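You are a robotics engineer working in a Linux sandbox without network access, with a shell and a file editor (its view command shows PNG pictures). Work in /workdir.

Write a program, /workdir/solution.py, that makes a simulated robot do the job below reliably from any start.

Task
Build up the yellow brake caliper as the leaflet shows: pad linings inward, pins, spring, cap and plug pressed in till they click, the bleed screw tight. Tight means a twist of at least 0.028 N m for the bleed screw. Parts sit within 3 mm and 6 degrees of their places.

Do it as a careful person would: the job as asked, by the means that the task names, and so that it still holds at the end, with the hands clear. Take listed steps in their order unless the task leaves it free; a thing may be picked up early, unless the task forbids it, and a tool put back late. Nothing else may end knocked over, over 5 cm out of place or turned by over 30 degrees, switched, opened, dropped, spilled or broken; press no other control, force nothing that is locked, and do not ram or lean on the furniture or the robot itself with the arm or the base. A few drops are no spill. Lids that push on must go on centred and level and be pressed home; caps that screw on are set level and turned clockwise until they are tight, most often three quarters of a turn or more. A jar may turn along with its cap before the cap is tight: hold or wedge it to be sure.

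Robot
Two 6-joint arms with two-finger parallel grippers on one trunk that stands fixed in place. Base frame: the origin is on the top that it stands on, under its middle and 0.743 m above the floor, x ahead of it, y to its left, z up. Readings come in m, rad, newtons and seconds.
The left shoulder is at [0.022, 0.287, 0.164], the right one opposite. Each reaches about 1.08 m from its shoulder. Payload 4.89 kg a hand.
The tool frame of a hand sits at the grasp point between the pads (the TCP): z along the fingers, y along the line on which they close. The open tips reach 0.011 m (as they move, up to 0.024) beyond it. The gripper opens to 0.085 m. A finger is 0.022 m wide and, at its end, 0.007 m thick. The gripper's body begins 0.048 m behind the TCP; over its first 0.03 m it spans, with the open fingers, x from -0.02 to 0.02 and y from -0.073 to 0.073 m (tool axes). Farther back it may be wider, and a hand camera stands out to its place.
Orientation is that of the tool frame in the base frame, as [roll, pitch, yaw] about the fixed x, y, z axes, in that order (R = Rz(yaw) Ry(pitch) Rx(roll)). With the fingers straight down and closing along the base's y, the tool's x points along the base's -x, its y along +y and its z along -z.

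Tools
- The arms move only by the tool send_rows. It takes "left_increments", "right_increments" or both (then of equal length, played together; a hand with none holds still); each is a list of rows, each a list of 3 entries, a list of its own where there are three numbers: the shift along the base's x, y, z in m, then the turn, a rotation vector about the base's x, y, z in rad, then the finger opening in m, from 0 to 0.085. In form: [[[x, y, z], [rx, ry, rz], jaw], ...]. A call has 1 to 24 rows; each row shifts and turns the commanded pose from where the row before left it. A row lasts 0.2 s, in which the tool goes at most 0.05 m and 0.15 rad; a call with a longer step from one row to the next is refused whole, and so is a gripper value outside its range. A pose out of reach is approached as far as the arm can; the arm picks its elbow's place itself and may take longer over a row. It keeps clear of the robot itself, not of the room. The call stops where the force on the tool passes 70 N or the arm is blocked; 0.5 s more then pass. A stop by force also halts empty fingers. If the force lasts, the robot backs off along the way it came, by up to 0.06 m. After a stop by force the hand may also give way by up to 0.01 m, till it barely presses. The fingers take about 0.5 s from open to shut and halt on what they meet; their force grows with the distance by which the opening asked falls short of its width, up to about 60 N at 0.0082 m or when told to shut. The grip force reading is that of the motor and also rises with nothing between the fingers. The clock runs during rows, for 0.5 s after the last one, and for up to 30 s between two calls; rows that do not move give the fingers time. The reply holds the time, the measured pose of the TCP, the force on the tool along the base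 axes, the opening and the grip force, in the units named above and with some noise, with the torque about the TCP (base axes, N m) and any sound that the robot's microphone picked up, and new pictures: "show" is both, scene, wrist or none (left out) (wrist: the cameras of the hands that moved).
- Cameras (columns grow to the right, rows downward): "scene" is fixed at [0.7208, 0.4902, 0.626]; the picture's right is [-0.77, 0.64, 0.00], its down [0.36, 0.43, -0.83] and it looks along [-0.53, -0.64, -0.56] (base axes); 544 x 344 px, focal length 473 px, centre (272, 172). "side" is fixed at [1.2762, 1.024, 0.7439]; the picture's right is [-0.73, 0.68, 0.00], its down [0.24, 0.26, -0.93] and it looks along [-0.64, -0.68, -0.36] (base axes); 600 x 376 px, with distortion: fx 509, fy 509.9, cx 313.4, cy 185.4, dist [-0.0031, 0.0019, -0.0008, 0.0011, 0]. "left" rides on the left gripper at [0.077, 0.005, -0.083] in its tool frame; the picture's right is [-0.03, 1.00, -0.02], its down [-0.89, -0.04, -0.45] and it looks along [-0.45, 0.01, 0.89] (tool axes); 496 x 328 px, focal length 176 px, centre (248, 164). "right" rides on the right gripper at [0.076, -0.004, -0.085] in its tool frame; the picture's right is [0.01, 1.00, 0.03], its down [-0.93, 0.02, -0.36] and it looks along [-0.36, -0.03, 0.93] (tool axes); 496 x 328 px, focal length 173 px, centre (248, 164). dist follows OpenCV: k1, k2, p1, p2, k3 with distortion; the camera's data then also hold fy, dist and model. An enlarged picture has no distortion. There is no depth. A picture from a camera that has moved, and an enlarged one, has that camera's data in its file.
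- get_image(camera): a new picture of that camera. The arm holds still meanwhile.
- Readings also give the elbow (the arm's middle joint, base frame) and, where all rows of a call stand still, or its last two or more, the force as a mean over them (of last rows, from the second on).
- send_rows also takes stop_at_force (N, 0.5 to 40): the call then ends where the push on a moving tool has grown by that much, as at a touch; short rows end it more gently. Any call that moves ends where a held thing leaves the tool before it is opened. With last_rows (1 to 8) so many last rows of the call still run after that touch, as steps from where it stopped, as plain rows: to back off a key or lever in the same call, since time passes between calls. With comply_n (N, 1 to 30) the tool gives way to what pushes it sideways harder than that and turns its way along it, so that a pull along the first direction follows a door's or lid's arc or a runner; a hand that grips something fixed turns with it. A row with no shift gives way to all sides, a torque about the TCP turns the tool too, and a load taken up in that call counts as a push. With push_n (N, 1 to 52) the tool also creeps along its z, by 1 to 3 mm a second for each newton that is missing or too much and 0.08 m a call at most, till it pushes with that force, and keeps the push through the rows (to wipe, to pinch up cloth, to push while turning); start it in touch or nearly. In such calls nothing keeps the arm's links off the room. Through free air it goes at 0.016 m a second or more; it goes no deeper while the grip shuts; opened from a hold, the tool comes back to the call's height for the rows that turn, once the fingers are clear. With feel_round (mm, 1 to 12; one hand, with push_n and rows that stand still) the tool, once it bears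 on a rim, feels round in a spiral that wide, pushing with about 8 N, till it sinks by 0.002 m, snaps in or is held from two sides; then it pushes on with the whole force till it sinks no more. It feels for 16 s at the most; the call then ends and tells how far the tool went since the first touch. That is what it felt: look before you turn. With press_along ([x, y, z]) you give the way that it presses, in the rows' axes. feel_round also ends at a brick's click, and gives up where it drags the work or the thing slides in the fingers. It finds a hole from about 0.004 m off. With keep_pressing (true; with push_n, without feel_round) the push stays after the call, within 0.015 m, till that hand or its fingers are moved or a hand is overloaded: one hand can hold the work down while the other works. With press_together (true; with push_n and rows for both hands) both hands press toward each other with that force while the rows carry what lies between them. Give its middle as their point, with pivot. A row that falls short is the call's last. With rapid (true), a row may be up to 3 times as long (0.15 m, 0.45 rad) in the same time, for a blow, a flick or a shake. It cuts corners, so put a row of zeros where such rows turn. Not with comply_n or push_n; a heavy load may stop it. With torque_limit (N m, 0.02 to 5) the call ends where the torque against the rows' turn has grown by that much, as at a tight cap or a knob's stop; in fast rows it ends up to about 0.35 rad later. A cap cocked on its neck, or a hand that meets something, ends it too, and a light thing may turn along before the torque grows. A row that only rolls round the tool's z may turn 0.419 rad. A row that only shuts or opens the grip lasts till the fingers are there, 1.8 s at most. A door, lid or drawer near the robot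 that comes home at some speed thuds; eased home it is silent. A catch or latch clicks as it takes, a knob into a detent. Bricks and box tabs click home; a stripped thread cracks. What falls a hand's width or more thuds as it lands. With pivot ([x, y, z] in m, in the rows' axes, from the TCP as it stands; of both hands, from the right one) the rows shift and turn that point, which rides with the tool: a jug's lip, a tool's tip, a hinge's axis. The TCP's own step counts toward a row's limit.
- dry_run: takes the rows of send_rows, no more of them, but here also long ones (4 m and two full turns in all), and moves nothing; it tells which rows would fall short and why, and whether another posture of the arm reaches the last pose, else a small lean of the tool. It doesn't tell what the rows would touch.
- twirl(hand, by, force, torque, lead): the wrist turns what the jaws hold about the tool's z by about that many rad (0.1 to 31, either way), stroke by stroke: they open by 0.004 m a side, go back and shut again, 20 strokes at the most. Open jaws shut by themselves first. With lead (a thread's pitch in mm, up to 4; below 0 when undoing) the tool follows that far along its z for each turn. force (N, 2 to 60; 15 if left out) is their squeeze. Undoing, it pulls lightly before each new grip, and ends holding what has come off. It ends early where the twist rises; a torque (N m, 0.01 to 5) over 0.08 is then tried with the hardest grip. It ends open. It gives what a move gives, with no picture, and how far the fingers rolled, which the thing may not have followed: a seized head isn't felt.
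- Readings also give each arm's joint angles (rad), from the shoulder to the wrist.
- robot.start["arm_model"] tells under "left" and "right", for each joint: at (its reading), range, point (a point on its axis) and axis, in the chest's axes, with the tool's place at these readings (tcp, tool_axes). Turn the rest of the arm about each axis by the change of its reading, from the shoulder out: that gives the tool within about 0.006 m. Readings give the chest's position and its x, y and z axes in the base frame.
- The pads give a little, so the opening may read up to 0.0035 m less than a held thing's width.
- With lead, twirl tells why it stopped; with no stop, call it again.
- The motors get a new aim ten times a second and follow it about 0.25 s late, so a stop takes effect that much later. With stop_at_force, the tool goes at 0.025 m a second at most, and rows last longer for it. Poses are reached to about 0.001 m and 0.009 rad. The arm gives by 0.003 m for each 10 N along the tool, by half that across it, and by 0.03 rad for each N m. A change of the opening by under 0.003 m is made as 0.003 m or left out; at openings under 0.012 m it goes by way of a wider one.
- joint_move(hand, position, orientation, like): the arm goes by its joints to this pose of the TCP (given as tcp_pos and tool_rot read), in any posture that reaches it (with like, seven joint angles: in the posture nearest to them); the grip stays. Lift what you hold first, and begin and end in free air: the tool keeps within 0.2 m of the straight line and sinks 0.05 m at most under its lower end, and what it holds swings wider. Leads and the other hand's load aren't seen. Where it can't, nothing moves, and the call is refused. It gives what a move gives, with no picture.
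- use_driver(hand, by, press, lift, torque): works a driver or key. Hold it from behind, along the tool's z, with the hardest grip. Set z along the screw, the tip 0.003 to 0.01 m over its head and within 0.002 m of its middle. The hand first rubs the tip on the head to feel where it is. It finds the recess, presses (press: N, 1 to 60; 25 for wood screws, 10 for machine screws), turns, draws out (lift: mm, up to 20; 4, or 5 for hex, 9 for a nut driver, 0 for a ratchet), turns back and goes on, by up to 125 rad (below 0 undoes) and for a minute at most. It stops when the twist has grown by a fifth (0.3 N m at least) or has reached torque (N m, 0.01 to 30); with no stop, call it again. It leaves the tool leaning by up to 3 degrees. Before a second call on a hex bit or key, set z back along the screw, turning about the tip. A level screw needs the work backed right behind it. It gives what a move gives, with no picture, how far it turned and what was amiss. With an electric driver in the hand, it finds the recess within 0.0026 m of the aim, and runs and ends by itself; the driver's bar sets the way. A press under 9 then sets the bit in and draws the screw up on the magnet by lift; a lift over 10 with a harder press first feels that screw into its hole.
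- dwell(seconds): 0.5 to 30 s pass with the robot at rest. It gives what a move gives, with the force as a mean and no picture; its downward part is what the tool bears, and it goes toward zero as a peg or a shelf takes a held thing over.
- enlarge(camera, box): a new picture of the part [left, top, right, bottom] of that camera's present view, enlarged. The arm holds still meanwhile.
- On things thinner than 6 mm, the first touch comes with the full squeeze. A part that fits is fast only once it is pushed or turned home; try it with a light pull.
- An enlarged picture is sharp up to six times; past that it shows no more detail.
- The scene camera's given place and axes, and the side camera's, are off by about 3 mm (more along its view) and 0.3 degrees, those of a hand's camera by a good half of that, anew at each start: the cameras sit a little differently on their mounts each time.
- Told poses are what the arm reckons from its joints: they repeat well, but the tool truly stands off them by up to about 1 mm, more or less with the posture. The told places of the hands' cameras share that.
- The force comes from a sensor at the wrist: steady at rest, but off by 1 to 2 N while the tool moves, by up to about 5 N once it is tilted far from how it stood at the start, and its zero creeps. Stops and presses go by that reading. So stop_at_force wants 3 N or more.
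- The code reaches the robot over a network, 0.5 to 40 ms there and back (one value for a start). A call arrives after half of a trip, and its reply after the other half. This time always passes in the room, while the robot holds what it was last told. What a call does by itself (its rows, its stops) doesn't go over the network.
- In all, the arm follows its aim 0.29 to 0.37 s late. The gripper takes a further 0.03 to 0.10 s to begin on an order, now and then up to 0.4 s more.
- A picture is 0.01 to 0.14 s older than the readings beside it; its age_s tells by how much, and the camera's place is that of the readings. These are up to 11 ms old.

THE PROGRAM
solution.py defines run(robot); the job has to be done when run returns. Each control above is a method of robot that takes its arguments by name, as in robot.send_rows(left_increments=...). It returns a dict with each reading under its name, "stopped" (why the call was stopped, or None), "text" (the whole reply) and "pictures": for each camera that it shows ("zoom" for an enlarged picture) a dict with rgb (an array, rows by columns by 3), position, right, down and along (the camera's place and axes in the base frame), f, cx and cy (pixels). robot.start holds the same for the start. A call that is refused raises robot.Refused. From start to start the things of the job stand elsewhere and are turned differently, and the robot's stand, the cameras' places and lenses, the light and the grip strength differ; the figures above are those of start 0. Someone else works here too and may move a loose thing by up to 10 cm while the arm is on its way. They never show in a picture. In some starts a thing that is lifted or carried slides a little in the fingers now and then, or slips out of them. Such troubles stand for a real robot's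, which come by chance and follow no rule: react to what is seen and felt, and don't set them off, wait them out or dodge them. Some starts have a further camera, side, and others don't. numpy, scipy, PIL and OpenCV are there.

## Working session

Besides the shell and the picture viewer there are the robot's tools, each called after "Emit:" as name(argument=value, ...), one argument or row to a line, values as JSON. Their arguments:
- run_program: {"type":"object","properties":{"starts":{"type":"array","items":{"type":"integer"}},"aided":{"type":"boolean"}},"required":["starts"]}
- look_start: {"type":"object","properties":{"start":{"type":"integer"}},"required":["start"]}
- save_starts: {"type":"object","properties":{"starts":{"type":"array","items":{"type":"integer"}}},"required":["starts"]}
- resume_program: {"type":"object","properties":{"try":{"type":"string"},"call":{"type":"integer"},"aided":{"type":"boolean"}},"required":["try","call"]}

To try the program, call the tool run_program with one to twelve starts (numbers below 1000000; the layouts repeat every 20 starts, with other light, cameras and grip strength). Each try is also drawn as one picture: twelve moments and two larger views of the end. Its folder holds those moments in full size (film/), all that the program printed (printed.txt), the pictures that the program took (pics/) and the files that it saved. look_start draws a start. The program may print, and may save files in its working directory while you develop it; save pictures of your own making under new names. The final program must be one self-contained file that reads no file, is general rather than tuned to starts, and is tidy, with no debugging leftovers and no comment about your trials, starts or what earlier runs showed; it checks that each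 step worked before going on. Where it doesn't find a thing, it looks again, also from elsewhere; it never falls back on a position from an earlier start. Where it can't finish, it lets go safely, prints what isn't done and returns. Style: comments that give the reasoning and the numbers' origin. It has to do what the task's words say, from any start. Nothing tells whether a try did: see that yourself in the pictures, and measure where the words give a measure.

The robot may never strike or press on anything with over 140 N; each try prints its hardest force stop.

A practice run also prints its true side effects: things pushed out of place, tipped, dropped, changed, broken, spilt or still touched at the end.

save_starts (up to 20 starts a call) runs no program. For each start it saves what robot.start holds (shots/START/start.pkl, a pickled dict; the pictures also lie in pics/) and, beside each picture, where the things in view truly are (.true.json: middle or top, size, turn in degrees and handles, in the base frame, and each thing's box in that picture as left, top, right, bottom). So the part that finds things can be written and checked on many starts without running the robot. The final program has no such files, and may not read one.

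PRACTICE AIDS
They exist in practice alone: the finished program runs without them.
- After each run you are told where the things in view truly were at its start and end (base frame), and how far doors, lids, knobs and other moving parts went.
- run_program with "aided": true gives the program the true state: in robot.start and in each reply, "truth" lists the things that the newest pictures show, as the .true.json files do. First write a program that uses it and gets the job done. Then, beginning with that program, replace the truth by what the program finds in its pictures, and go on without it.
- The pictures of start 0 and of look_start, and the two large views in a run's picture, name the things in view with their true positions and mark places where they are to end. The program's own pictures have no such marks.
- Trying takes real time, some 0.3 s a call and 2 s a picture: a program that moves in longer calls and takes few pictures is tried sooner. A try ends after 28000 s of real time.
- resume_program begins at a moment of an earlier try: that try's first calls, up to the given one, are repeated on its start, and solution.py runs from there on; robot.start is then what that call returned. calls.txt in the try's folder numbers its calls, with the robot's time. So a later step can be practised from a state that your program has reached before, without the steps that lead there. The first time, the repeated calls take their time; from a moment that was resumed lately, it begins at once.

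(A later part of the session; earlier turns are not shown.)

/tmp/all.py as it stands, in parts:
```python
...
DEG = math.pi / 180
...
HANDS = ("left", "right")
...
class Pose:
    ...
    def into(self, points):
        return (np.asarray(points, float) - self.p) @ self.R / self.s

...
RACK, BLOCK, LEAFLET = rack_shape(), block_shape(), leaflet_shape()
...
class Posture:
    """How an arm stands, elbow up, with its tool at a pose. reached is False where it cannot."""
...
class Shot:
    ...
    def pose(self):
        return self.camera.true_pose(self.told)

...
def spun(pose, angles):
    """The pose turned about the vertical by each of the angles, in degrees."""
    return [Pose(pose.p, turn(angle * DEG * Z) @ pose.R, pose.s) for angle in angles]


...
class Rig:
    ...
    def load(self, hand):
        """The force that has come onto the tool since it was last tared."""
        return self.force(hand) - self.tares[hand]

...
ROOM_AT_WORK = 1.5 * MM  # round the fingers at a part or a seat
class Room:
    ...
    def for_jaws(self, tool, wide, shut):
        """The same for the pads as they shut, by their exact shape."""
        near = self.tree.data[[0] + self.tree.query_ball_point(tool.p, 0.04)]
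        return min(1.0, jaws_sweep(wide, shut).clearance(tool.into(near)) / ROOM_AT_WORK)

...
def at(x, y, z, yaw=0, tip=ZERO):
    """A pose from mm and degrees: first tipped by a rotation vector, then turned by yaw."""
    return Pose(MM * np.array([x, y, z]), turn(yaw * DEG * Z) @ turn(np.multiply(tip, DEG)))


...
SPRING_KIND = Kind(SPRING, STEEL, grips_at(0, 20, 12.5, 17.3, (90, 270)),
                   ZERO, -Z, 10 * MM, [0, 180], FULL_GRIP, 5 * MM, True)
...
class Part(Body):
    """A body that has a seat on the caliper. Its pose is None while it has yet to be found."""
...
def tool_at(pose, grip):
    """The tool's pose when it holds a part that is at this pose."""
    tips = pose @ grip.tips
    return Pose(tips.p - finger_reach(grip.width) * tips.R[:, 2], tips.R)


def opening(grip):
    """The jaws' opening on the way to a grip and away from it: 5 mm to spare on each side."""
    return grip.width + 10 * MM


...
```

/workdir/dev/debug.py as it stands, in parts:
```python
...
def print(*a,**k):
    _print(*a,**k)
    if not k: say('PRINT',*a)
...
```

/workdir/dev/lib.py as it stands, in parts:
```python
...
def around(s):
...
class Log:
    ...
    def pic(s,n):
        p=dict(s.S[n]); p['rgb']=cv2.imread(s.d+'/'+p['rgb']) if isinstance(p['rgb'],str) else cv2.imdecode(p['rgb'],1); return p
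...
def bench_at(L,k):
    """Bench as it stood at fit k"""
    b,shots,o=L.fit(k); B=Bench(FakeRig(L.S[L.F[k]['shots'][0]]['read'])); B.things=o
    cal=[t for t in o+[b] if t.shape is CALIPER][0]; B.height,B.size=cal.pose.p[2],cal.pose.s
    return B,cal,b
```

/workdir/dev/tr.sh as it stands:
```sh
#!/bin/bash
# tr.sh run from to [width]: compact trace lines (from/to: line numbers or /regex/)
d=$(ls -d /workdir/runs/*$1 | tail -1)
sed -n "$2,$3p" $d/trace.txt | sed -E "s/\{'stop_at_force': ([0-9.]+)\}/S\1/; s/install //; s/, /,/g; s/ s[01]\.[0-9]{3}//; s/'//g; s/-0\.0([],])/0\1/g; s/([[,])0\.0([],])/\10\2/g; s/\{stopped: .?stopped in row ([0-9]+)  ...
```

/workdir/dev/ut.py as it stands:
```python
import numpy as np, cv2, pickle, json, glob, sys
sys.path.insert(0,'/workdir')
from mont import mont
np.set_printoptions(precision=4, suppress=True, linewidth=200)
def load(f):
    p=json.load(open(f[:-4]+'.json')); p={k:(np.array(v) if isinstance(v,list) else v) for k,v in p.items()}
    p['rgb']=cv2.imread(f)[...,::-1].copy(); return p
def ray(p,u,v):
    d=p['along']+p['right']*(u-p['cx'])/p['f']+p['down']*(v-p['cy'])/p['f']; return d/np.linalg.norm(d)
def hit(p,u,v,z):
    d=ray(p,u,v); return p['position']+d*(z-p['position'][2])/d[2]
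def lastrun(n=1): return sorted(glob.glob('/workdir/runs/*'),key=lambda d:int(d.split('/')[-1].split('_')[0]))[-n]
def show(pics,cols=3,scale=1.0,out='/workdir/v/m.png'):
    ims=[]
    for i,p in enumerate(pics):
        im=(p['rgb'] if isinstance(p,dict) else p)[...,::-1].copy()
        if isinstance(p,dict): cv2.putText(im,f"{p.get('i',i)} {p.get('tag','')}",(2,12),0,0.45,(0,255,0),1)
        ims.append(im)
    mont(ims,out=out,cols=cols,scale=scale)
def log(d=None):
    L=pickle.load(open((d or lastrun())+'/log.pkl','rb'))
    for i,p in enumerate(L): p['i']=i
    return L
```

```bash
cd /workdir/dev && cat > t19.py <<'E'
from lib import *
L=Log('033_start60'); k=168
B,cal,b=bench_at(L,k); print(L.F[k]['match'],b.pose.p,b.pose.yaw/DEG)
lf=[t for t in B.things if t.shape is LEAFLET][0]; print(lf.pose.p,lf.pose.yaw/DEG,lf.pose.s,lf.pose.into(b.pose.p),cal.pose.p,cal.pose.yaw/DEG,lf.pose.into(cal.pose.p))
p=Part('s',SPRING_KIND,at(0,0,91.8)); p.pose=b.pose
for hand in HANDS:
    room=B.room(hand,but=p,alone=True)
    for g in SPRING_KIND.grips[:]:
        t=tool_at(p.pose,g); print(hand,round(g.cost,2),round(room.around(Posture(hand,t),opening(g),ROOM_AT_WORK),2),round(room.for_jaws(t,opening(g),g.width),2),[round(room.around(Posture(hand,tool_at(cal.pose@s,g)),opening(g),ROOM_AT_WORK),2) for s in spun(p.seat,[0,180])])
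show([cv2.resize(L.pic(n)['rgb'],(720,460)) for n in (L.F[k]['shots'][0],[i for i,s in enumerate(L.S) if s['cam']=='scene'][1])],2)
E
python t19.py; python - <<'E'
import json,glob
for s in (0,20,40,900000):
  for f in glob.glob(f'/workdir/shots/{s}/pics/*.true.json'):
    for t in json.load(open(f))['things']:
        if t['name'] in('leaflet','pad spring'): print(s,t['name'],t['centre'],t.get('turn') or t.get('turn_deg'))
E
```

```text
0.5714285714285714 [ 0.2089 -0.1094  0.0414] -51.80772474362233
[-0.1723 -0.0706 -0.006 ] 88.58611814924866 1.0017408157165215 [-0.0293 -0.3814  0.0473] [ 0.1631 -0.0487 -0.0023] 92.25823661091006 [ 0.0301 -0.3342  0.0037]
left 0.0 -5.81 -3.75 [1.0, 1.0]
left 0.12 -4.56 -3.8 [1.0, 1.0]
left 0.12 -4.08 -3.61 [1.0, 1.0]
left 0.22 -5.36 -3.8 [np.float64(0.76), 1.0]
left 0.22 -4.36 -3.68 [1.0, np.float64(0.76)]
left 0.0 -5.81 -3.75 [1.0, 1.0]
left 0.12 -4.08 -3.61 [1.0, 1.0]
left 0.12 -4.56 -3.8 [1.0, 1.0]
left 0.22 -4.36 -3.68 [1.0, np.float64(0.76)]
left 0.22 -5.36 -3.8 [np.float64(0.76), 1.0]
right 0.0 -9.0 -3.75 [1.0, 1.0]
right 0.12 -9.0 -3.8 [1.0, 1.0]
right 0.12 -9.0 -3.61 [1.0, 1.0]
right 0.22 -9.0 -3.8 [np.float64(0.8), 1.0]
right 0.22 -9.0 -3.68 [1.0, 1.0]
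right 0.0 -5.81 -3.75 [1.0, 1.0]
right 0.12 -4.08 -3.61 [1.0, 1.0]
right 0.12 -4.56 -3.8 [1.0, 1.0]
right 0.22 -4.36 -3.68 [1.0, np.float64(0.8)]
right 0.22 -5.36 -3.8 [1.0, 1.0]
0 pad spring [0.107, -0.207, 0.01] None
0 pad spring [0.107, -0.207, 0.01] None
0 pad spring [0.107, -0.207, 0.01] None
0 pad spring [0.107, -0.207, 0.01] None
20 pad spring [0.107, -0.208, 0.01] None
20 pad spring [0.107, -0.208, 0.01] None
20 pad spring [0.107, -0.208, 0.01] None
20 pad spring [0.107, -0.208, 0.01] None
```

View /workdir/v/m.png

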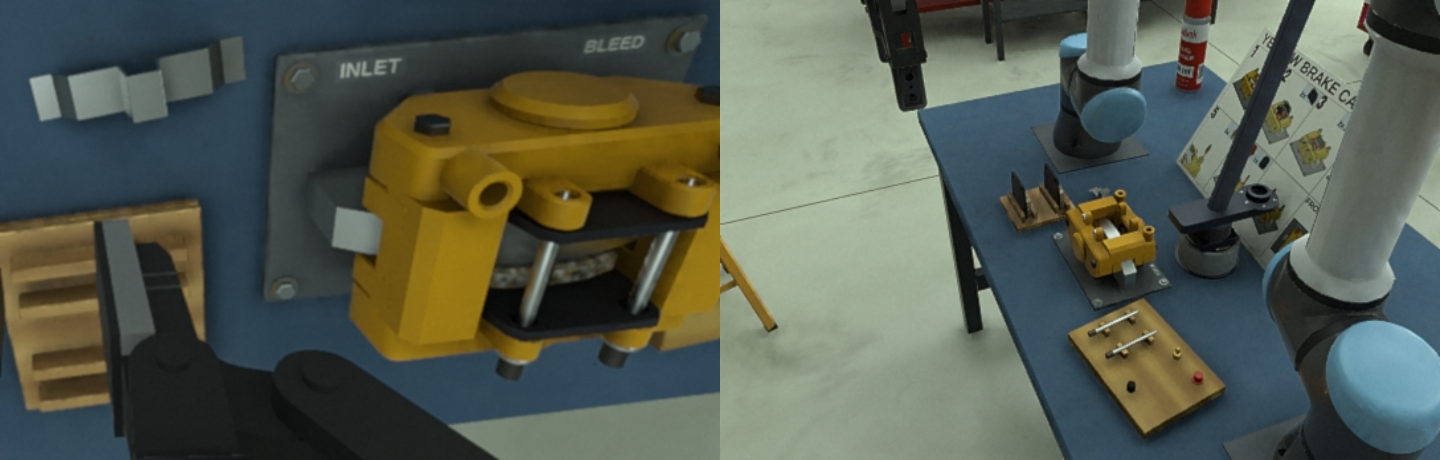

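Emit:
run_program(
  starts=[59,60,67,68,69,70,71,72,73,74],
)

```text
start 59: the program ran to its end; ended at 704 s after 524 calls; force stops 0; side effects: none; picture: runs/034_start59/film.png
truly, at the start (base frame, m): caliper pad middle [0.123, 0.279, 0.046], turned 81.0 degrees; caliper pad middle [0.189, 0.269, 0.046], turned 81.0 degrees; pad pin middle [0.115, -0.146, 0.028], turned -126.0 degrees; pad pin middle [0.088, -0.185, 0.028], turned -126.0 degrees; pad spring middle [0.263, 0.106, 0.01], turned -94.0 degrees; bleed screw middle [0.099, -0.251, 0.021], turned -116.0 degrees; dust cap middle [0.031, -0.193, 0.023], turned 76.0 degrees; inlet plug middle [0.072, -0.29, 0.018], turned 130.0 degrees; leaflet middle [0.423, -0.178, 0.131], turned -110.0 degrees; brake cleaner can middle [0.643, 0.477, 0.111], turned -88.0 degrees
truly, at the end (base frame, m): caliper pad middle [0.123, 0.032, 0.065], turned 84.0 degrees; caliper pad middle [0.159, 0.029, 0.065], turned -96.0 degrees; pad pin middle [0.136, 0.053, 0.092], turned -96.0 degrees; pad pin middle [0.131, 0.008, 0.092], turned -97.0 degrees; pad spring middle [0.14, 0.03, 0.101], turned -96.0 degrees; bleed screw middle [0.178, -0.027, 0.102], turned 87.0 degrees; dust cap middle [0.178, -0.027, 0.114], turned 98.0 degrees; inlet plug middle [0.189, 0.078, 0.1], turned 159.0 degrees
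real 849 s, cpu 44, 95 pictures, 227 MB

start 60: the program ran to its end; ended at 508 s after 398 calls; force stops 0; side effects: none; picture: runs/034_start60/film.png
truly, at the start (base frame, m): caliper pad middle [0.265, -0.225, 0.045], turned -86.0 degrees; caliper pad middle [0.201, -0.229, 0.045], turned -86.0 degrees; pad pin middle [0.221, 0.107, 0.028], turned 101.0 degrees; pad pin middle [0.213, 0.152, 0.028], turned 101.0 degrees; pad spring middle [0.107, -0.208, 0.01], turned 99.0 degrees; bleed screw middle [0.157, 0.188, 0.02], turned -94.0 degrees; dust cap middle [0.242, 0.215, 0.023], turned 117.0 degrees; inlet plug middle [0.149, 0.234, 0.018], turned -12.0 degrees
truly, at the end (base frame, m): caliper pad middle [0.183, -0.049, 0.063], turned -88.0 degrees; caliper pad middle [0.147, -0.049, 0.063], turned 92.0 degrees; pad pin middle [0.171, -0.071, 0.09], turned 92.0 degrees; pad pin middle [0.17, -0.026, 0.09], turned 92.0 degrees; pad spring middle [0.164, -0.049, 0.099], turned 92.0 degrees; bleed screw middle [0.12, 0.002, 0.1], turned -99.0 degrees; dust cap middle [0.12, 0.002, 0.112], turned 119.0 degrees; inlet plug middle [0.124, -0.102, 0.097], turned -20.0 degrees
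real 593 s, cpu 47, 97 pictures, 229 MB

start 67: the program ran to its end; ended at 458 s after 381 calls; force stops 0; side effects: none; picture: runs/034_start67/film.png
truly, at the start (base frame, m): caliper pad middle [0.51, -0.217, 0.042], turned 116.0 degrees; caliper pad middle [0.449, -0.247, 0.042], turned 116.0 degrees; pad pin middle [0.307, 0.134, 0.024], turned 126.0 degrees; pad pin middle [0.279, 0.173, 0.024], turned 126.0 degrees; pad spring middle [0.312, -0.215, 0.005], turned 114.0 degrees; bleed screw middle [0.21, 0.183, 0.016], turned -77.0 degrees; dust cap middle [0.265, 0.249, 0.019], turned -33.0 degrees; inlet plug middle [0.181, 0.222, 0.013], turned -127.0 degrees; pad rack middle [0.48, -0.232, 0.006], turned 116.0 degrees; leaflet middle [0.178, -0.265, 0.121], turned 125.0 degrees; small parts block middle [0.259, 0.189, 0.008], turned 126.0 degrees
truly, at the end (base frame, m): caliper pad middle [0.329, -0.041, 0.061], turned 130.0 degrees; caliper pad middle [0.357, -0.017, 0.061], turned -49.0 degrees; pad pin middle [0.362, -0.042, 0.089], turned 130.0 degrees; pad pin middle [0.332, -0.007, 0.089], turned 131.0 degrees; pad spring middle [0.343, -0.029, 0.099], turned 130.0 degrees; bleed screw middle [0.273, -0.016, 0.1], turned -33.0 degrees; dust cap middle [0.273, -0.016, 0.112], turned -61.0 degrees; inlet plug middle [0.344, -0.099, 0.097], turned -153.0 degrees
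real 534 s, cpu 36, 92 pictures, 225 MB

start 68: the program ran to its end; ended at 520 s after 415 calls; force stops 0; side effects: none; picture: runs/034_start68/film.png
truly, at the start (base frame, m): caliper pad middle [0.505, -0.363, 0.05], turned 139.0 degrees; caliper pad middle [0.46, -0.415, 0.05], turned 139.0 degrees; pad pin middle [0.516, 0.032, 0.032], turned 74.0 degrees; pad pin middle [0.529, 0.08, 0.032], turned 74.0 degrees; pad spring middle [0.301, -0.373, 0.013], turned 84.0 degrees; bleed screw middle [0.494, 0.141, 0.024], turned 89.0 degrees; dust cap middle [0.578, 0.101, 0.026], turned -30.0 degrees; inlet plug middle [0.507, 0.189, 0.021], turned 172.0 degrees; leaflet middle [0.279, -0.018, 0.141], turned 84.0 degrees; small parts block middle [0.53, 0.105, 0.016], turned 74.0 degrees; pad rack middle [0.483, -0.389, 0.014], turned 139.0 degrees
truly, at the end (base frame, m): caliper pad middle [0.474, -0.153, 0.07], turned 85.0 degrees; caliper pad middle [0.512, -0.156, 0.07], turned -95.0 degrees; pad pin middle [0.496, -0.178, 0.098], turned 85.0 degrees; pad pin middle [0.5, -0.131, 0.098], turned 85.0 degrees; pad spring middle [0.492, -0.154, 0.108], turned 85.0 degrees; bleed screw middle [0.451, -0.095, 0.109], turned 166.0 degrees; dust cap middle [0.451, -0.095, 0.122], turned -35.0 degrees; inlet plug middle [0.442, -0.206, 0.106], turned 155.0 degrees
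real 625 s, cpu 64, 106 pictures, 229 MB

start 69: the program ran to its end; ended at 532 s after 406 calls; force stops 0; side effects: none; picture: runs/034_start69/film.png
truly, at the start (base frame, m): caliper pad middle [0.43, -0.36, 0.05], turned -109.0 degrees; caliper pad middle [0.374, -0.32, 0.05], turned -110.0 degrees; pad pin middle [0.418, 0.061, 0.032], turned 73.0 degrees; pad pin middle [0.432, 0.107, 0.032], turned 73.0 degrees; pad spring middle [0.269, -0.348, 0.013], turned 77.0 degrees; bleed screw middle [0.399, 0.168, 0.024], turned -125.0 degrees; dust cap middle [0.466, 0.173, 0.026], turned -142.0 degrees; inlet plug middle [0.414, 0.215, 0.021], turned -49.0 degrees; pad rack middle [0.399, -0.35, 0.014], turned 71.0 degrees; leaflet middle [0.189, -0.033, 0.133], turned 92.0 degrees; small parts block middle [0.434, 0.132, 0.016], turned 73.0 degrees
truly, at the end (base frame, m): caliper pad middle [0.429, -0.157, 0.069], turned 88.0 degrees; caliper pad middle [0.467, -0.16, 0.069], turned -92.0 degrees; pad pin middle [0.454, -0.135, 0.097], turned 88.0 degrees; pad pin middle [0.453, -0.182, 0.097], turned 88.0 degrees; pad spring middle [0.448, -0.159, 0.106], turned 88.0 degrees; bleed screw middle [0.405, -0.103, 0.108], turned 26.0 degrees; dust cap middle [0.405, -0.103, 0.12], turned -158.0 degrees; inlet plug middle [0.401, -0.211, 0.105], turned -98.0 degrees
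real 623 s, cpu 44, 92 pictures, 225 MB

start 70: the program ran to its end; ended at 574 s after 444 calls; force stops 0; side effects: none; picture: runs/034_start70/film.png
truly, at the start (base frame, m): caliper pad middle [0.147, -0.28, 0.041], turned 44.0 degrees; caliper pad middle [0.101, -0.232, 0.041], turned 44.0 degrees; pad pin middle [0.219, 0.097, 0.024], turned 101.0 degrees; pad pin middle [0.21, 0.143, 0.024], turned 101.0 degrees; pad spring middle [0.006, -0.292, 0.006], turned 113.0 degrees; bleed screw middle [0.154, 0.179, 0.016], turned 146.0 degrees; dust cap middle [0.21, 0.207, 0.019], turned -165.0 degrees; inlet plug middle [0.145, 0.225, 0.014], turned 65.0 degrees
truly, at the end (base frame, m): caliper pad middle [0.156, -0.05, 0.06], turned -90.0 degrees; caliper pad middle [0.12, -0.049, 0.06], turned 90.0 degrees; pad pin middle [0.145, -0.027, 0.087], turned 90.0 degrees; pad pin middle [0.144, -0.072, 0.087], turned 90.0 degrees; pad spring middle [0.006, -0.292, 0.006], turned 113.0 degrees; bleed screw middle [0.154, 0.179, 0.016], turned 146.0 degrees; dust cap middle [0.21, 0.207, 0.019], turned -165.0 degrees; inlet plug middle [0.145, 0.225, 0.014], turned 65.0 degrees
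spring: the fingers missed it
spring: the fingers missed it
spring: the fingers missed it
spring: the fingers missed it
spring: the right arm has no free way to [ 0.174 -0.699  0.6  ]
spring: the right arm has no free way to [ 0.174 -0.699  0.6  ]
spring: the right arm has no free way to [ 0.174 -0.699  0.6  ]
spring: the right arm has no free way to [ 0.174 -0.699  0.6  ]
spring: the right arm has no free way to [ 0.174 -0.699  0.6  ]
spring: the right arm has no free way to [ 0.174 -0.699  0.6  ]
Stopped: the spring is not in after 10 attempts. Not fitted: spring, bleed screw, inlet plug, dust cap
real 702 s, cpu 174, 177 pictures, 229 MB

start 71: the program ran to its end; ended at 456 s after 376 calls; force stops 0; side effects: none; picture: runs/034_start71/film.png
truly, at the start (base frame, m): caliper pad middle [0.529, -0.451, 0.046], turned 70.0 degrees; caliper pad middle [0.466, -0.428, 0.046], turned 70.0 degrees; pad pin middle [0.588, 0.034, 0.028], turned 95.0 degrees; pad pin middle [0.584, 0.082, 0.028], turned 95.0 degrees; pad spring middle [0.237, -0.337, 0.01], turned 58.0 degrees; bleed screw middle [0.532, 0.125, 0.021], turned -14.0 degrees; dust cap middle [0.584, 0.119, 0.023], turned 30.0 degrees; inlet plug middle [0.528, 0.172, 0.018], turned 32.0 degrees; small parts block middle [0.577, 0.105, 0.013], turned 95.0 degrees; leaflet middle [0.293, -0.021, 0.131], turned 82.0 degrees; pad rack middle [0.497, -0.439, 0.011], turned 70.0 degrees
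truly, at the end (base frame, m): caliper pad middle [0.505, -0.16, 0.065], turned -96.0 degrees; caliper pad middle [0.469, -0.156, 0.065], turned 83.0 degrees; pad pin middle [0.496, -0.135, 0.092], turned 84.0 degrees; pad pin middle [0.49, -0.18, 0.092], turned 84.0 degrees; pad spring middle [0.486, -0.157, 0.102], turned 83.0 degrees; bleed screw middle [0.449, -0.1, 0.103], turned 17.0 degrees; dust cap middle [0.449, -0.1, 0.115], turned 8.0 degrees; inlet plug middle [0.437, -0.205, 0.1], turned -9.0 degrees
real 513 s, cpu 37, 91 pictures, 229 MB

start 72: the program ran to its end; ended at 441 s after 370 calls; force stops 0; side effects: none; picture: runs/034_start72/film.png
truly, at the start (base frame, m): caliper pad middle [0.526, -0.31, 0.046], turned 82.0 degrees; caliper pad middle [0.459, -0.301, 0.046], turned 82.0 degrees; pad pin middle [0.496, 0.098, 0.029], turned 117.0 degrees; pad pin middle [0.474, 0.14, 0.029], turned 117.0 degrees; pad spring middle [0.332, -0.318, 0.01], turned 81.0 degrees; bleed screw middle [0.409, 0.16, 0.021], turned 135.0 degrees; dust cap middle [0.47, 0.167, 0.023], turned -22.0 degrees; inlet plug middle [0.386, 0.203, 0.018], turned 63.0 degrees; small parts block middle [0.458, 0.159, 0.013], turned 117.0 degrees; pad rack middle [0.493, -0.306, 0.011], turned 82.0 degrees; leaflet middle [0.182, -0.029, 0.127], turned 103.0 degrees
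truly, at the end (base frame, m): caliper pad middle [0.492, -0.087, 0.065], turned -84.0 degrees; caliper pad middle [0.455, -0.091, 0.065], turned 96.0 degrees; pad pin middle [0.477, -0.065, 0.093], turned 96.0 degrees; pad pin middle [0.482, -0.111, 0.093], turned 96.0 degrees; pad spring middle [0.473, -0.089, 0.103], turned 96.0 degrees; bleed screw middle [0.424, -0.04, 0.104], turned -73.0 degrees; dust cap middle [0.424, -0.04, 0.116], turned -30.0 degrees; inlet plug middle [0.435, -0.147, 0.101], turned 50.0 degrees
real 511 s, cpu 34, 88 pictures, 225 MB

start 73: the program ran to its end; ended at 515 s after 528 calls; force stops 0; side effects: none; picture: runs/034_start73/film.png
truly, at the start (base frame, m): caliper pad middle [0.17, 0.236, 0.042], turned 77.0 degrees; caliper pad middle [0.235, 0.222, 0.042], turned 77.0 degrees; pad pin middle [0.127, -0.155, 0.024], turned -126.0 degrees; pad pin middle [0.1, -0.194, 0.024], turned -126.0 degrees; pad spring middle [0.337, 0.197, 0.006], turned -103.0 degrees; bleed screw middle [0.111, -0.261, 0.016], turned -93.0 degrees; dust cap middle [0.041, -0.194, 0.019], turned 105.0 degrees; inlet plug middle [0.083, -0.3, 0.014], turned 51.0 degrees; leaflet middle [0.404, -0.134, 0.117], turned -74.0 degrees; brake cleaner can middle [0.629, 0.516, 0.093], turned -87.0 degrees; pad rack middle [0.203, 0.229, 0.007], turned -103.0 degrees
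truly, at the end (base frame, m): caliper pad middle [0.158, 0.053, 0.061], turned -94.0 degrees; caliper pad middle [0.121, 0.056, 0.061], turned 85.0 degrees; pad pin middle [0.132, 0.032, 0.088], turned -95.0 degrees; pad pin middle [0.135, 0.078, 0.088], turned -95.0 degrees; pad spring middle [0.337, 0.197, 0.006], turned -103.0 degrees; bleed screw middle [0.111, -0.262, 0.016], turned -94.0 degrees; dust cap middle [0.04, -0.194, 0.019], turned 104.0 degrees; inlet plug middle [0.083, -0.3, 0.014], turned 51.0 degrees
second pin: the fingers missed it
second pin: the fingers missed it
Stopped: the second pin is not in after 10 attempts. Not fitted: second pin, spring, bleed screw, inlet plug, dust cap
real 661 s, cpu 46, 110 pictures, 211 MB

start 74: the program ran to its end; ended at 550 s after 455 calls; force stops 0; side effects: none; picture: runs/034_start74/film.png
truly, at the start (base frame, m): caliper pad middle [0.523, -0.248, 0.049], turned 66.0 degrees; caliper pad middle [0.462, -0.221, 0.049], turned 66.0 degrees; pad pin middle [0.419, 0.177, 0.031], turned 60.0 degrees; pad pin middle [0.443, 0.218, 0.031], turned 60.0 degrees; pad spring middle [0.378, -0.22, 0.013], turned 101.0 degrees; bleed screw middle [0.424, 0.284, 0.023], turned -19.0 degrees; dust cap middle [0.494, 0.238, 0.026], turned 46.0 degrees; inlet plug middle [0.448, 0.325, 0.021], turned 86.0 degrees; pad rack middle [0.493, -0.235, 0.014], turned 66.0 degrees; small parts block middle [0.45, 0.242, 0.016], turned 60.0 degrees
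truly, at the end (base frame, m): caliper pad middle [0.451, -0.027, 0.068], turned 92.0 degrees; caliper pad middle [0.487, -0.025, 0.068], turned -88.0 degrees; pad pin middle [0.475, -0.003, 0.095], turned 92.0 degrees; pad pin middle [0.476, -0.048, 0.095], turned 92.0 degrees; pad spring middle [0.469, -0.026, 0.105], turned 92.0 degrees; bleed screw middle [0.423, 0.026, 0.106], turned 168.0 degrees; dust cap middle [0.423, 0.026, 0.118], turned 46.0 degrees; inlet plug middle [0.427, -0.081, 0.103], turned 57.0 degrees
second pin: the fingers missed it
real 658 s, cpu 41, 105 pictures, 230 MB
```

```bash
cd /workdir && grep -n "PRINT\|PLAN\|MEASURE" runs/034_start73/trace.txt | cut -c1-150 | tail -24; n=$(grep -n "PLAN spring" runs/034_start70/trace.txt | head -1 | cut -d: -f1); dev/tr.sh 034_start70 $n $((n+14)) 250; grep -n "PLAN spring\|DRY" runs/034_start70/trace.txt | cut -c1-220 | head -12
```

```text
303: 239.2 PLAN second pin left begun cost 0.00 short 0.000 [[1.17, 0.36, 0.1, -2.07], [1.15, 0.36, 0.1, -2.08]]
312: 248.3 PRINT second pin: the fingers missed it
350: 249.9 PLAN second pin left begun cost 0.00 short 0.000 [[1.15, 0.36, 0.1, -2.1], [1.15, 0.36, 0.1, -2.08]]
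384: 274.2 MEASURE second pin  [ 0.2 -0.   0.3] 0.4
412: 293.1 MEASURE second pin  [0.1 0.2 0.4] 0.3
413: 293.1 PLAN second pin left begun cost 0.00 short 0.000 [[1.15, 0.36, 0.1, -2.08], [1.15, 0.36, 0.1, -2.08]]
445: 315.5 MEASURE second pin  [0.1 0.1 0.9] 0.9
472: 333.6 MEASURE second pin  [-0.   0.1  0.7] 0.7
473: 333.6 PLAN second pin left begun cost 0.00 short 0.000 [[1.15, 0.36, 0.1, -2.08], [1.15, 0.36, 0.1, -2.08]]
503: 352.7 MEASURE second pin  [-0.2  0.2  0.5] 0.7
529: 369.7 MEASURE second pin  [-0.1  0.3  0.6] 0.7
530: 369.7 PLAN second pin left begun cost 0.00 short 0.000 [[1.15, 0.36, 0.1, -2.08], [1.15, 0.36, 0.1, -2.08]]
561: 390.0 MEASURE second pin  [-0.3  0.2  0.3] 0.6
589: 408.3 MEASURE second pin  [-0.1  0.2  0.4] 0.6
590: 408.3 PLAN second pin left begun cost 0.00 short 0.000 [[1.15, 0.36, 0.1, -2.08], [1.15, 0.36, 0.1, -2.08]]
627: 433.7 MEASURE second pin  [-0.2  0.3  0.4] 0.7
654: 451.8 MEASURE second pin  [-0.2  0.2  0.5] 0.8
655: 451.8 PLAN second pin left begun cost 0.00 short 0.000 [[1.15, 0.36, 0.1, -2.09], [1.15, 0.36, 0.1, -2.08]]
663: 460.1 PRINT second pin: the fingers missed it
701: 461.7 PLAN second pin right begun cost 0.00 short 0.000 [[1.21, 0.44, 0.1, -1.84], [1.21, 0.44, 0.1, -1.85]]
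735: 490.0 MEASURE second pin  [-0.1  0.3  0.1] 0.5
763: 508.2 MEASURE second pin  [-0.2  0.3  0.4] 0.5
764: 508.2 PRINT Stopped: the second pin is not in after 10 attempts. Not fitted: second pin, spring, bleed screw, inlet plug, dust cap
769: 515.3 PRINT real 661 s, cpu 46, 110 pictures, 211 MB
 229.0 PLAN spring left  cost 0.22 short 0.000 [[1.45,0.7,0.03,1.85],[1.1,0.46,0.12,1.1]]
 229.0  way left [ 1.53  0.75  0.18 -1.61] [1.42 0.69 0.08 1.82] room [0.6 1. ] top 0.18 n 33
 237.1 take travel l 24  [18.2,-290.8,178.6] F [-0.9,-0.5,0.9] gap 26.7 0.1 
 239.6 take travel l 9  [30.4,-282.7,77.7] F [-1.3,0.6,2.0] gap 26.7 0.1 
 239.6  fit#142 match_among SPRING [6.4,-291.9,-6.0] [0,-0.1,-67.0] d[-0.3,0.1,-0.1] m0.82 n1436 [le59]
 239.6  fit#143 match_among SPRING [6.4,-291.9,-6.0] [0,-0.1,-67.0] d[-0.3,0.1,-0.1] m0.82 n1436 [le59]
 240.9 take settle l 2  [22.7,-284.5,56.8] F [-1.0,0.8,2.5] gap 26.7 0.0 
 241.8 take settle l 1  [22.7,-284.4,56.7] F [-1.2,0.7,2.3] gap 26.7 0.0 
 242.7 take settle l 1  [22.7,-284.4,56.7] F [-0.8,0.7,2.6] gap 26.7 0.0 
 243.6 take settle l 1  [22.7,-284.4,56.7] F [-0.8,0.7,2.5] gap 26.7 0.0 
 244.5 take settle l 1  [22.7,-284.4,56.7] F [-1.0,0.7,2.4] gap 26.7 0.0 
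 245.4 take settle l 1  [22.7,-284.4,56.7] F [-0.9,0.6,2.4] gap 26.7 0.0 
 246.3 take settle l 1  [22.7,-284.4,56.7] F [-1.0,0.6,2.6] gap 26.7 0.0 
 247.2 attempt take l 1 S7.0 [22.7,-284.4,56.7] F [-1.0,0.8,2.5] gap 26.7 0.1 {left hand out of reach,approached as far as the arm can: "row 1 (row 1: the arm would meet the robots body; short by 0.028 m and 0.0 rad)"}
 248.2 take settle l 2  [22.7,-284.4,56.7] F [-0.9,0.7,2.5] gap 26.7 0.1 {left hand out of reach,approached as far as the arm can: "row 1 (row 1: the arm would meet the robots body; short by 0.014 m and 0.0 rad)"}
274: 229.0 PLAN spring left  cost 0.22 short 0.000 [[1.45, 0.7, 0.03, 1.85], [1.1, 0.46, 0.12, 1.1]]
316: 260.3 PLAN spring left  cost 0.22 short 0.000 [[1.45, 0.7, 0.03, -1.29], [1.1, 0.46, 0.12, -2.04]]
356: 290.7 PLAN spring left  cost 0.22 short 0.000 [[1.45, 0.7, 0.03, 1.85], [1.1, 0.46, 0.12, 1.1]]
1409: 500.2  DRY row 1, 2 (row 1: the arm would meet the other arm; short by 0.02 m and 0.0 rad; another posture of the arm reaches the last pose)
1509: 514.0 PLAN spring left  cost 0.22 short 0.000 [[1.45, 0.7, 0.03, -1.29], [1.11, 0.46, 0.12, -2.04]]
```

```bash
cd /workdir && dev/tr.sh 034_start73 278 312 170 | grep -v close_look; n=$(grep -n "PRINT second" runs/034_start74/trace.txt | head -1 | cut -d: -f1); echo; dev/tr.sh 034_start74 $((n-13)) $((n+9)) 170; cd dev; cat > t19.py <<'E'
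from lib import *
L=Log('034_start70'); k=142
n=L.F[k]['shots'][0]
show([cv2.resize(L.pic(m)['rgb'],(720,460)) for m in (n-2,n)]+[cv2.resize(cv2.imread(f)[...,::-1],(720,460)) for f in sorted(glob.glob(L.d+'/film/*'))[6:8]],2)
B,cal,b=bench_at(L,k)
lf=[t for t in B.things if t.shape is LEAFLET][0]; print(lf.pose.p,lf.pose.yaw/DEG,lf.pose.s,lf.pose.into(b.pose.p))
p=Part('s',SPRING_KIND,at(0,0,91.8)); p.pose=b.pose
for hand in HANDS:
    room=B.room(hand,but=p,alone=True)
    print(hand,[(round(float(room.around(Posture(hand,tool_at(p.pose,g)),opening(g),ROOM_AT_WORK)),2)) for g in SPRING_KIND.grips])
E
python t19.py
```

```text
 227.8  fit#128 settled PIN [86.6,35.2,86.6] [-0.5,-1.6,-4.7] d[-1.5,-0.4,0.7] m0.57 n285 [le60,sc61,si62]
 227.8  fit#129 settled PIN [86.8,35.3,87.2] [-0.1,1.4,-4.1] d[2.8,-0.6,0.2] m0.61 n267 [le60,sc61,si62]
 227.8  fit#130 settled PIN [85.4,35.2,86.0] [-0.4,-2.6,-4.0] d[1.4,-0.7,0.4] m0.48 n289 [le60,sc61,si62]
 227.8  fit#131 settled PIN [82.6,35.7,87.5] [-0.1,1.7,-4.3] d[2.6,-0.5,0.5] m0.45 n276 [le60,sc61,si62]
 227.8  fit#132 settled PIN [79.4,36.7,85.7] [0.5,-2.6,-5.4] d[-0.7,0.6,0.4] m0.36 n308 [le60,sc61,si62]
 227.8 MEASURE second pin  [  0.1 -11.   -0.6] 1.4
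 229.4 is_seated thumb_home l 1  [88.0,35.2,151.2] F [-0.3,0.2,0.7] gap 0.0 61.2 
 232.0 is_seated thumb_home l 2 S7.0 [68.6,36.8,105.3] F [0,0.5,1.1] gap 0.0 60.8 
 233.0 thumb_home tare l 2  [68.7,36.8,105.4] F [-0.1,0.5,1.1] gap 0.0 61.4 
 234.3 thumb_home press l 1 S35 [80.3,36.2,105.5] F [-16.6,3.1,5.2] gap 0.0 65.4 {heard: snap}
 235.1 press ease l 1  [80.0,36.3,106.1] F [-6.1,0.9,0.7] gap 0.0 65.9 
 235.9 press ease l 1  [79.8,36.4,106.1] F [-2.6,1.1,0.9] gap 0.0 65.6 
 236.8 is_seated thumb_home l 1  [69.2,37.1,104.8] F [0,0.4,1.1] gap 0.0 61.2 
 238.2 is_seated thumb_home l 4  [87.9,35.4,151.1] F [-0.7,0.7,0.1] gap 0.0 61.0 
 239.2 thumb_home grip l 1  [87.9,35.3,151.0] F [-0.9,0.7,0.3] gap 18.8 0.0 
 239.2  fit#136 settled PIN [86.8,35.4,87.5] [-0.9,1.9,-5.8] d[-0.1,0.2,0.3] m0.46 n309 [le63,sc64,si65]
 239.2  fit#137 settled PIN [86.0,35.2,86.5] [-0.5,-1.4,-4.8] d[-1.0,-0.1,0.5] m0.41 n328 [le63,sc64,si65]
 239.2  fit#138 settled PIN [86.4,35.7,87.6] [-0.9,2.1,-6.0] d[3.4,0.1,0.4] m0.44 n314 [le63,sc64,si65]
 239.2  fit#139 settled PIN [85.6,35.3,86.1] [-0.6,-1.7,-4.9] d[2.6,-0.3,0.4] m0.37 n327 [le63,sc64,si65]
 239.2  fit#140 settled PIN [78.2,36.1,88.3] [0,4.0,-4.3] d[-0.7,0.2,1.1] m0.25 n322 [le63,sc64,si65]
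 239.2  fit#141 settled PIN [78.9,36.4,85.8] [-0.1,-1.8,-5.5] d[-0.1,0.5,0.3] m0.32 n355 [le63,sc64,si65]
 239.2 MEASURE second pin fast [ -0.1 -11.3  -0.2] 2.1
 239.2 PLAN second pin left begun cost 0.00 short 0.000 [[1.17,0.36,0.1,-2.07],[1.15,0.36,0.1,-2.08]]
 239.2  way left [ 1.14  0.36  0.15 -2.08] [ 1.17  0.36  0.15 -2.08] room [1. 1.] top 0.15 n 4
 241.8 take travel l 4  [77.6,37.0,154.3] F [-0.2,0.4,-0.1] gap 18.8 0.1 
 242.8 take settle l 2  [76.7,37.3,129.0] F [-1.0,0.3,0.7] gap 18.8 0.1 
 243.6 take settle l 1  [76.7,37.2,129.2] F [-0.7,0.6,0.6] gap 18.8 0.0 
 245.2 attempt take l 1 S7.0 [75.7,36.5,104.4] F [-0.7,0.4,0.5] gap 18.8 0.1 
 246.2 take grip l 1  [75.3,36.7,104.4] F [-1.9,0.7,0.6] gap 0.0 65.2 
 247.3 take grip l 1  [75.3,36.7,104.4] F [-0.9,0.3,0.4] gap 18.8 0.1 
 248.3 attempt take l 2  [77.9,37.3,154.9] F [-0.2,0.3,-0.6] gap 18.8 0.1 
 248.3 PRINT second pin: the fingers missed it

 219.1  fit#144 settled PIN [509.2,-1.4,95.2] [0.2,0.3,-178.3] d[-3.0,0,0] m0.38 n333 [ri62,sc63,si64]
 219.1  fit#145 settled PIN [509.9,-1.5,94.4] [0.6,-4.6,-179.3] d[-2.3,-0.1,-0.1] m0.20 n384 [ri62,sc63,si64]
 219.1  fit#146 settled PIN [517.8,-0.9,95.3] [0.2,0.3,-178.0] d[1.6,0.3,0.1] m0.32 n401 [ri62,sc63,si64]
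 219.1  fit#147 settled PIN [517.4,-1.1,93.8] [0.5,-5.0,-179.0] d[1.2,0.1,-0.5] m0.24 n423 [ri62,sc63,si64]
 219.1 MEASURE second pin  [-0.2  0.5  0.1] 0.3
 219.1 PLAN second pin right begun cost 0.00 short 0.000 [[0.52,0.61,0.11,0.49],[0.52,0.61,0.11,0.48]]
 219.1  way right [0.51 0.62 0.16 0.47] [0.52 0.61 0.16 0.49] room [1. 1.] top 0.16 n 2
 221.3 take travel r 2  [519.6,-1.0,161.8] F [0.2,-0.1,0.1] gap 18.9 0.0 
 222.4 take settle r 2  [519.9,-0.8,136.3] F [-0.1,-0.3,0.2] gap 18.9 0.1 
 224.1 attempt take r 1 S7.0 [519.4,-0.5,111.4] F [-0.3,-0.3,0.3] gap 18.9 0.0 
 225.2 take grip r 1  [519.4,-0.9,111.4] F [-0.3,-1.1,0.6] gap 13.7 40.8 
 226.3 take grip r 1  [519.4,-0.9,111.3] F [-0.3,-0.2,0.3] gap 19.1 0.0 
 227.4 attempt take r 2  [519.4,-1.0,161.4] F [-0.3,-0.3,0] gap 19.1 0.1 
 227.4 PRINT second pin: the fingers missed it
 227.4  way right [0.52 0.61 0.16 0.49] [0.5  0.63 0.19 0.5 ] room [1. 1.] top 0.19 n 3
 229.1 look_at travel r 3  [542.2,-1.6,189.5] F [-0.5,-0.4,0.1] gap 19.1 0.0 
 229.1  fit#148 close_look CALIPER [469.7,-25.6,-0.4] [0,0,92.4] d[0.2,0.2,0] m0.70 n793 [ri66]
 229.1  fit#149 close_look CALIPER [469.6,-25.8,-0.6] [0,0,92.4] d[-0.2,-0.2,-0.2] m0.65 n1594 [sc67]
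 229.1  fit#150 close_look CALIPER [470.1,-26.6,-0.2] [0,0,92.4] d[0.4,-1.0,0.3] m0.66 n1754 [si68]
 229.1  fit#151 settled PIN [509.3,-1.0,95.0] [0,0,-178.0] d[0.3,0,0.0] m0.39 n215 [ri66,sc67,si68]
 229.1  fit#152 settled PIN [508.8,-0.9,94.5] [0.2,-4.9,-178.3] d[-0.1,0,-0.1] m0.22 n243 [ri66,sc67,si68]
 229.1  fit#153 settled PIN [513.8,-0.8,95.0] [0,-0.1,-178.0] d[-0.1,0,-0.1] m0.34 n241 [ri66,sc67,si68]
 229.1  fit#154 settled PIN [512.6,-0.8,94.0] [0,-5.5,-177.6] d[-1.3,0,-0.2] m0.22 n265 [ri66,sc67,si68]
[-0.1959  0.0669 -0.0077] 82.78466051552621 1.04290120899496 [-0.3169 -0.2357  0.0017]
left [0.13, 0.26, 0.24, 0.56, -0.15, 0.13, 0.24, 0.26, -0.15, 0.56]
right [-9.0, -9.0, -9.0, -9.0, -9.0, -9.0, -9.0, -9.0, -9.0, -9.0]
```

View /workdir/v/m.png

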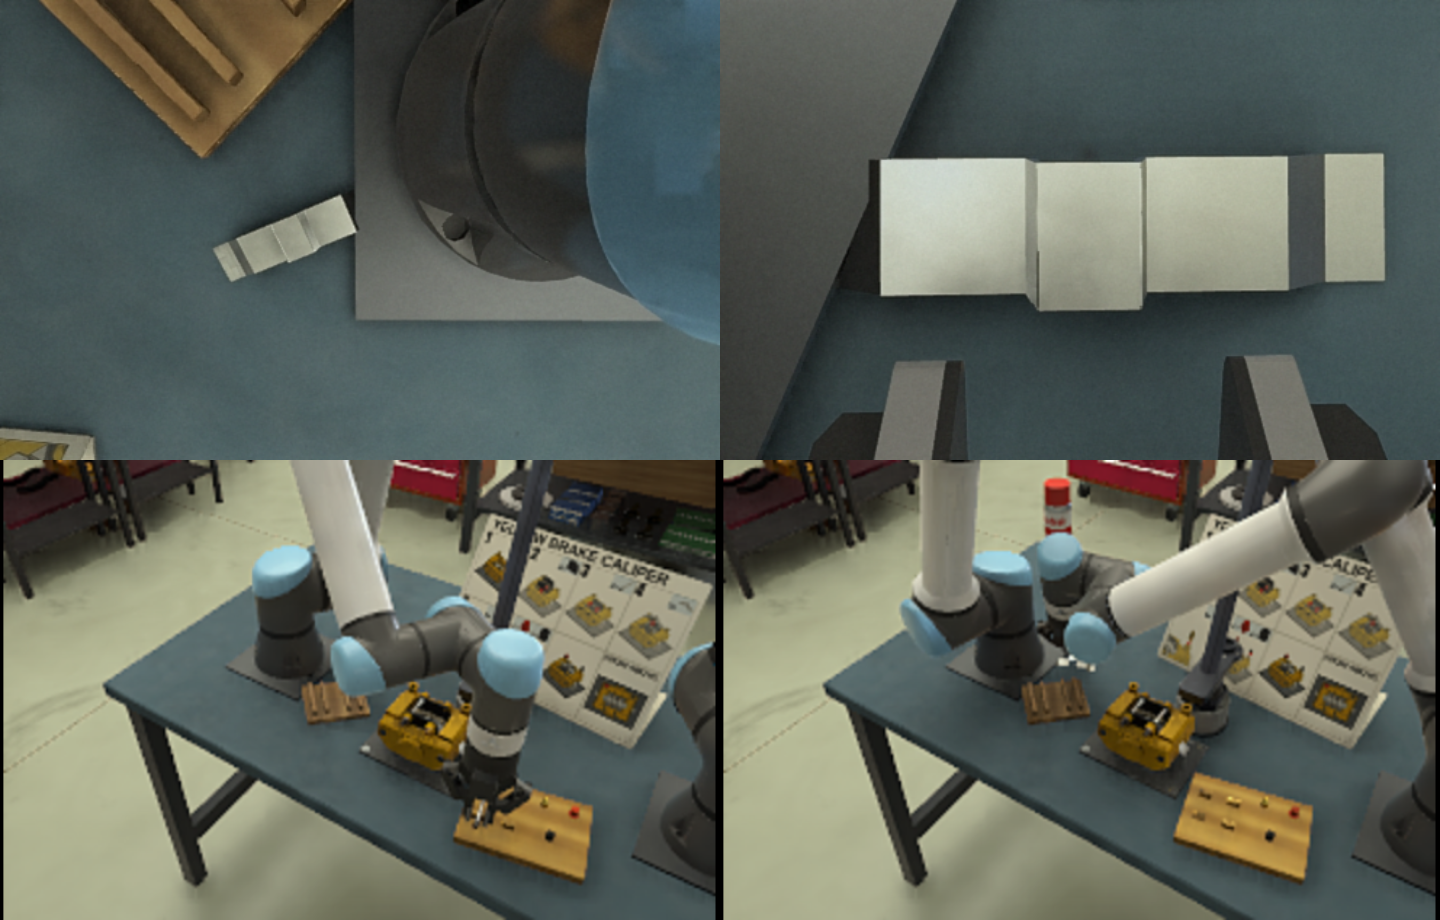

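```bash
cd /workdir && grep -h "take grip\|PLAN spring" runs/034_start70/trace.txt | tail -12 | cut -c1-110; grep -n "" runs/034_start70/calls.txt | awk '$2>228 && $2<241' | cut -c1-60; grep -h "out of reach" runs/029_start63/trace.txt runs/033_start66/trace.txt | sed -E 's/F \[.*would meet//' | awk 'NR%8==1 || NR==42' | cut -c1-160; dev/tr.sh 034_start70 356 1500 200 | grep -v "fit#\|settle\|travel" | sed -n '5,24p'
```

```text
 229.0 PLAN spring left  cost 0.22 short 0.000 [[1.45, 0.7, 0.03, 1.85], [1.1, 0.46, 0.12, 1.1]]
 254.7 take grip l 1  [22.7, -284.4, 56.7] F [-1.0, 0.7, 2.5] gap 8.0 0.0 
 255.8 take grip l 1  [22.7, -284.4, 56.7] F [-1.0, 0.7, 2.5] gap 26.7 0.0 
 260.3 PLAN spring left  cost 0.22 short 0.000 [[1.45, 0.7, 0.03, -1.29], [1.1, 0.46, 0.12, -2.04]]
 285.5 take grip l 1  [22.6, -285.1, 57.4] F [-0.9, 0.8, 2.3] gap 8.0 0.0 
 286.6 take grip l 1  [22.5, -285.1, 57.4] F [-0.9, 0.8, 2.3] gap 28.0 0.0 
 290.7 PLAN spring left  cost 0.22 short 0.000 [[1.45, 0.7, 0.03, 1.85], [1.1, 0.46, 0.12, 1.1]]
 315.8 take grip l 1  [22.8, -285.4, 57.7] F [-0.9, 0.6, 2.2] gap 7.6 0.1 
 316.9 take grip l 1  [22.8, -285.4, 57.7] F [-0.9, 0.6, 2.2] gap 27.6 0.1 
 514.0 PLAN spring left  cost 0.22 short 0.000 [[1.45, 0.7, 0.03, -1.29], [1.11, 0.46, 0.12, -2.04]]
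 558.8 take grip l 1  [22.8, -284.4, 57.4] F [-0.6, 1.2, 2.2] gap 7.1 0.1 
 559.9 take grip l 1  [22.8, -284.4, 57.3] F [-0.7, 1.2, 2.3] gap 27.2 0.0 
183:183 229.0 s send_rows
184:184 229.0 s enlarge
185:185 229.1 s enlarge
186:186 231.2 s dry_run
187:187 237.1 s send_rows
188:188 239.6 s send_rows
189:189 239.6 s enlarge
190:190 240.9 s send_rows
 198.2 attempt carry_in l 1 {'stop_at_force': 7.0} [46.6, 20.1, 130.3]  the robot's body; short by 0.016 m and 0.0 rad)"}
 269.7 attempt carry_in l 1 {'stop_at_force': 7.0} [47.9, 21.3, 116.5]  the robot's body; short by 0.01 m and 0.017 rad)"}
 278.3 attempt carry_in l 3 {'stop_at_force': 7.0} [47.5, 21.0, 116.1]  the robot's body; short by 0.003 m and 0.105 rad)"}
 345.8 attempt carry_in l 4  [49.4, 16.3, 122.2]  the robot's body; short by 0.007 m and 0.122 rad)"}
 354.2 carry_in settle l 3  [49.2, 16.3, 122.1]  the robot's body; short by 0.003 m and 0.105 rad)"}
 360.8 carry_in settle l 3  [49.2, 16.3, 122.1]  the robot's body; short by 0.004 m and 0.105 rad)"}
 523.2 attempt take r 1 {'stop_at_force': 7.0} [289.9, -374.8, 44.3]  the robot's body; short by 0.004 m and 0.0 rad)"}
 316.9 take grip l 1  [22.8,-285.4,57.7] F [-0.9,0.6,2.2] gap 27.6 0.1 
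 317.8 attempt take l 1  [29.6,-281.6,77.0] F [-1.3,0.2,1.4] gap 27.6 0.1 
 317.8 PRINT spring: the fingers missed it
 317.8  way left [1.42 0.69 0.08 1.83] [1.42 0.67 0.18 2.2 ] room [0.83 1.  ] top 0.18 n 7
 320.2  way right [-1.88  0.27  0.6  -1.5 ] [-1.98  0.27  0.6  -1.5 ] room [1. 1.] top 0.60 n 2
 344.0  way left [1.42 0.67 0.18 2.2 ] [1.45 0.72 0.25 2.24] room [1. 1.] top 0.25 n 4
 345.5  way left [1.45 0.72 0.25 2.24] [1.38 0.63 0.18 2.17] room [1. 1.] top 0.24 n 5
 359.0  way left [1.38 0.63 0.18 2.17] [1.09 0.65 0.18 1.88] room [1. 1.] top 0.18 n 7
 372.5  way left [1.09 0.65 0.18 1.87] [ 1.09  0.27  0.6  -1.5 ] room [1. 1.] top 0.60 n 26
 392.3  way right [-1.98  0.27  0.6  -1.49] [ 1.41  0.59  0.18 -0.16] room [0.97 1.  ] top 0.59 n 31
 405.5  way right [ 1.41  0.59  0.19 -0.15] [ 1.1   0.61  0.18 -0.47] room [1. 1.] top 0.18 n 7
 413.8  way left [ 1.09  0.27  0.6  -1.5 ] [ 0.99  0.27  0.6  -1.5 ] room [1. 1.] top 0.60 n 2
 429.2  way right [ 1.1   0.61  0.18 -0.48] [1.26 0.37 0.33 0.48] room [1. 1.] top 0.33 n 17
 433.5  way right [1.26 0.37 0.33 0.48] [0.77 0.4  0.18 0.77] room [1. 1.] top 0.31 n 9
 446.8  way right [0.77 0.4  0.18 0.77] [ 0.77  0.27  0.6  -1.5 ] room [1. 1.] top 0.60 n 18
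 464.6  way left [ 0.99  0.27  0.6  -1.5 ] [1.2  0.85 0.18 1.99] None
 464.6  way left [ 0.99  0.27  0.6  -1.5 ] [1.22 0.83 0.18 2.8 ] None
 464.6  way left [ 0.99  0.27  0.6  -1.5 ] [-1.91  0.27  0.6  -1.5 ] room [1. 1.] top 0.60 n 22
 486.0  way right [ 0.77  0.27  0.6  -1.5 ] [ 1.47  0.73  0.18 -2.45] None
 486.0  way right [ 0.77  0.27  0.6  -1.5 ] [ 1.49  0.76  0.25 -1.65] None
```

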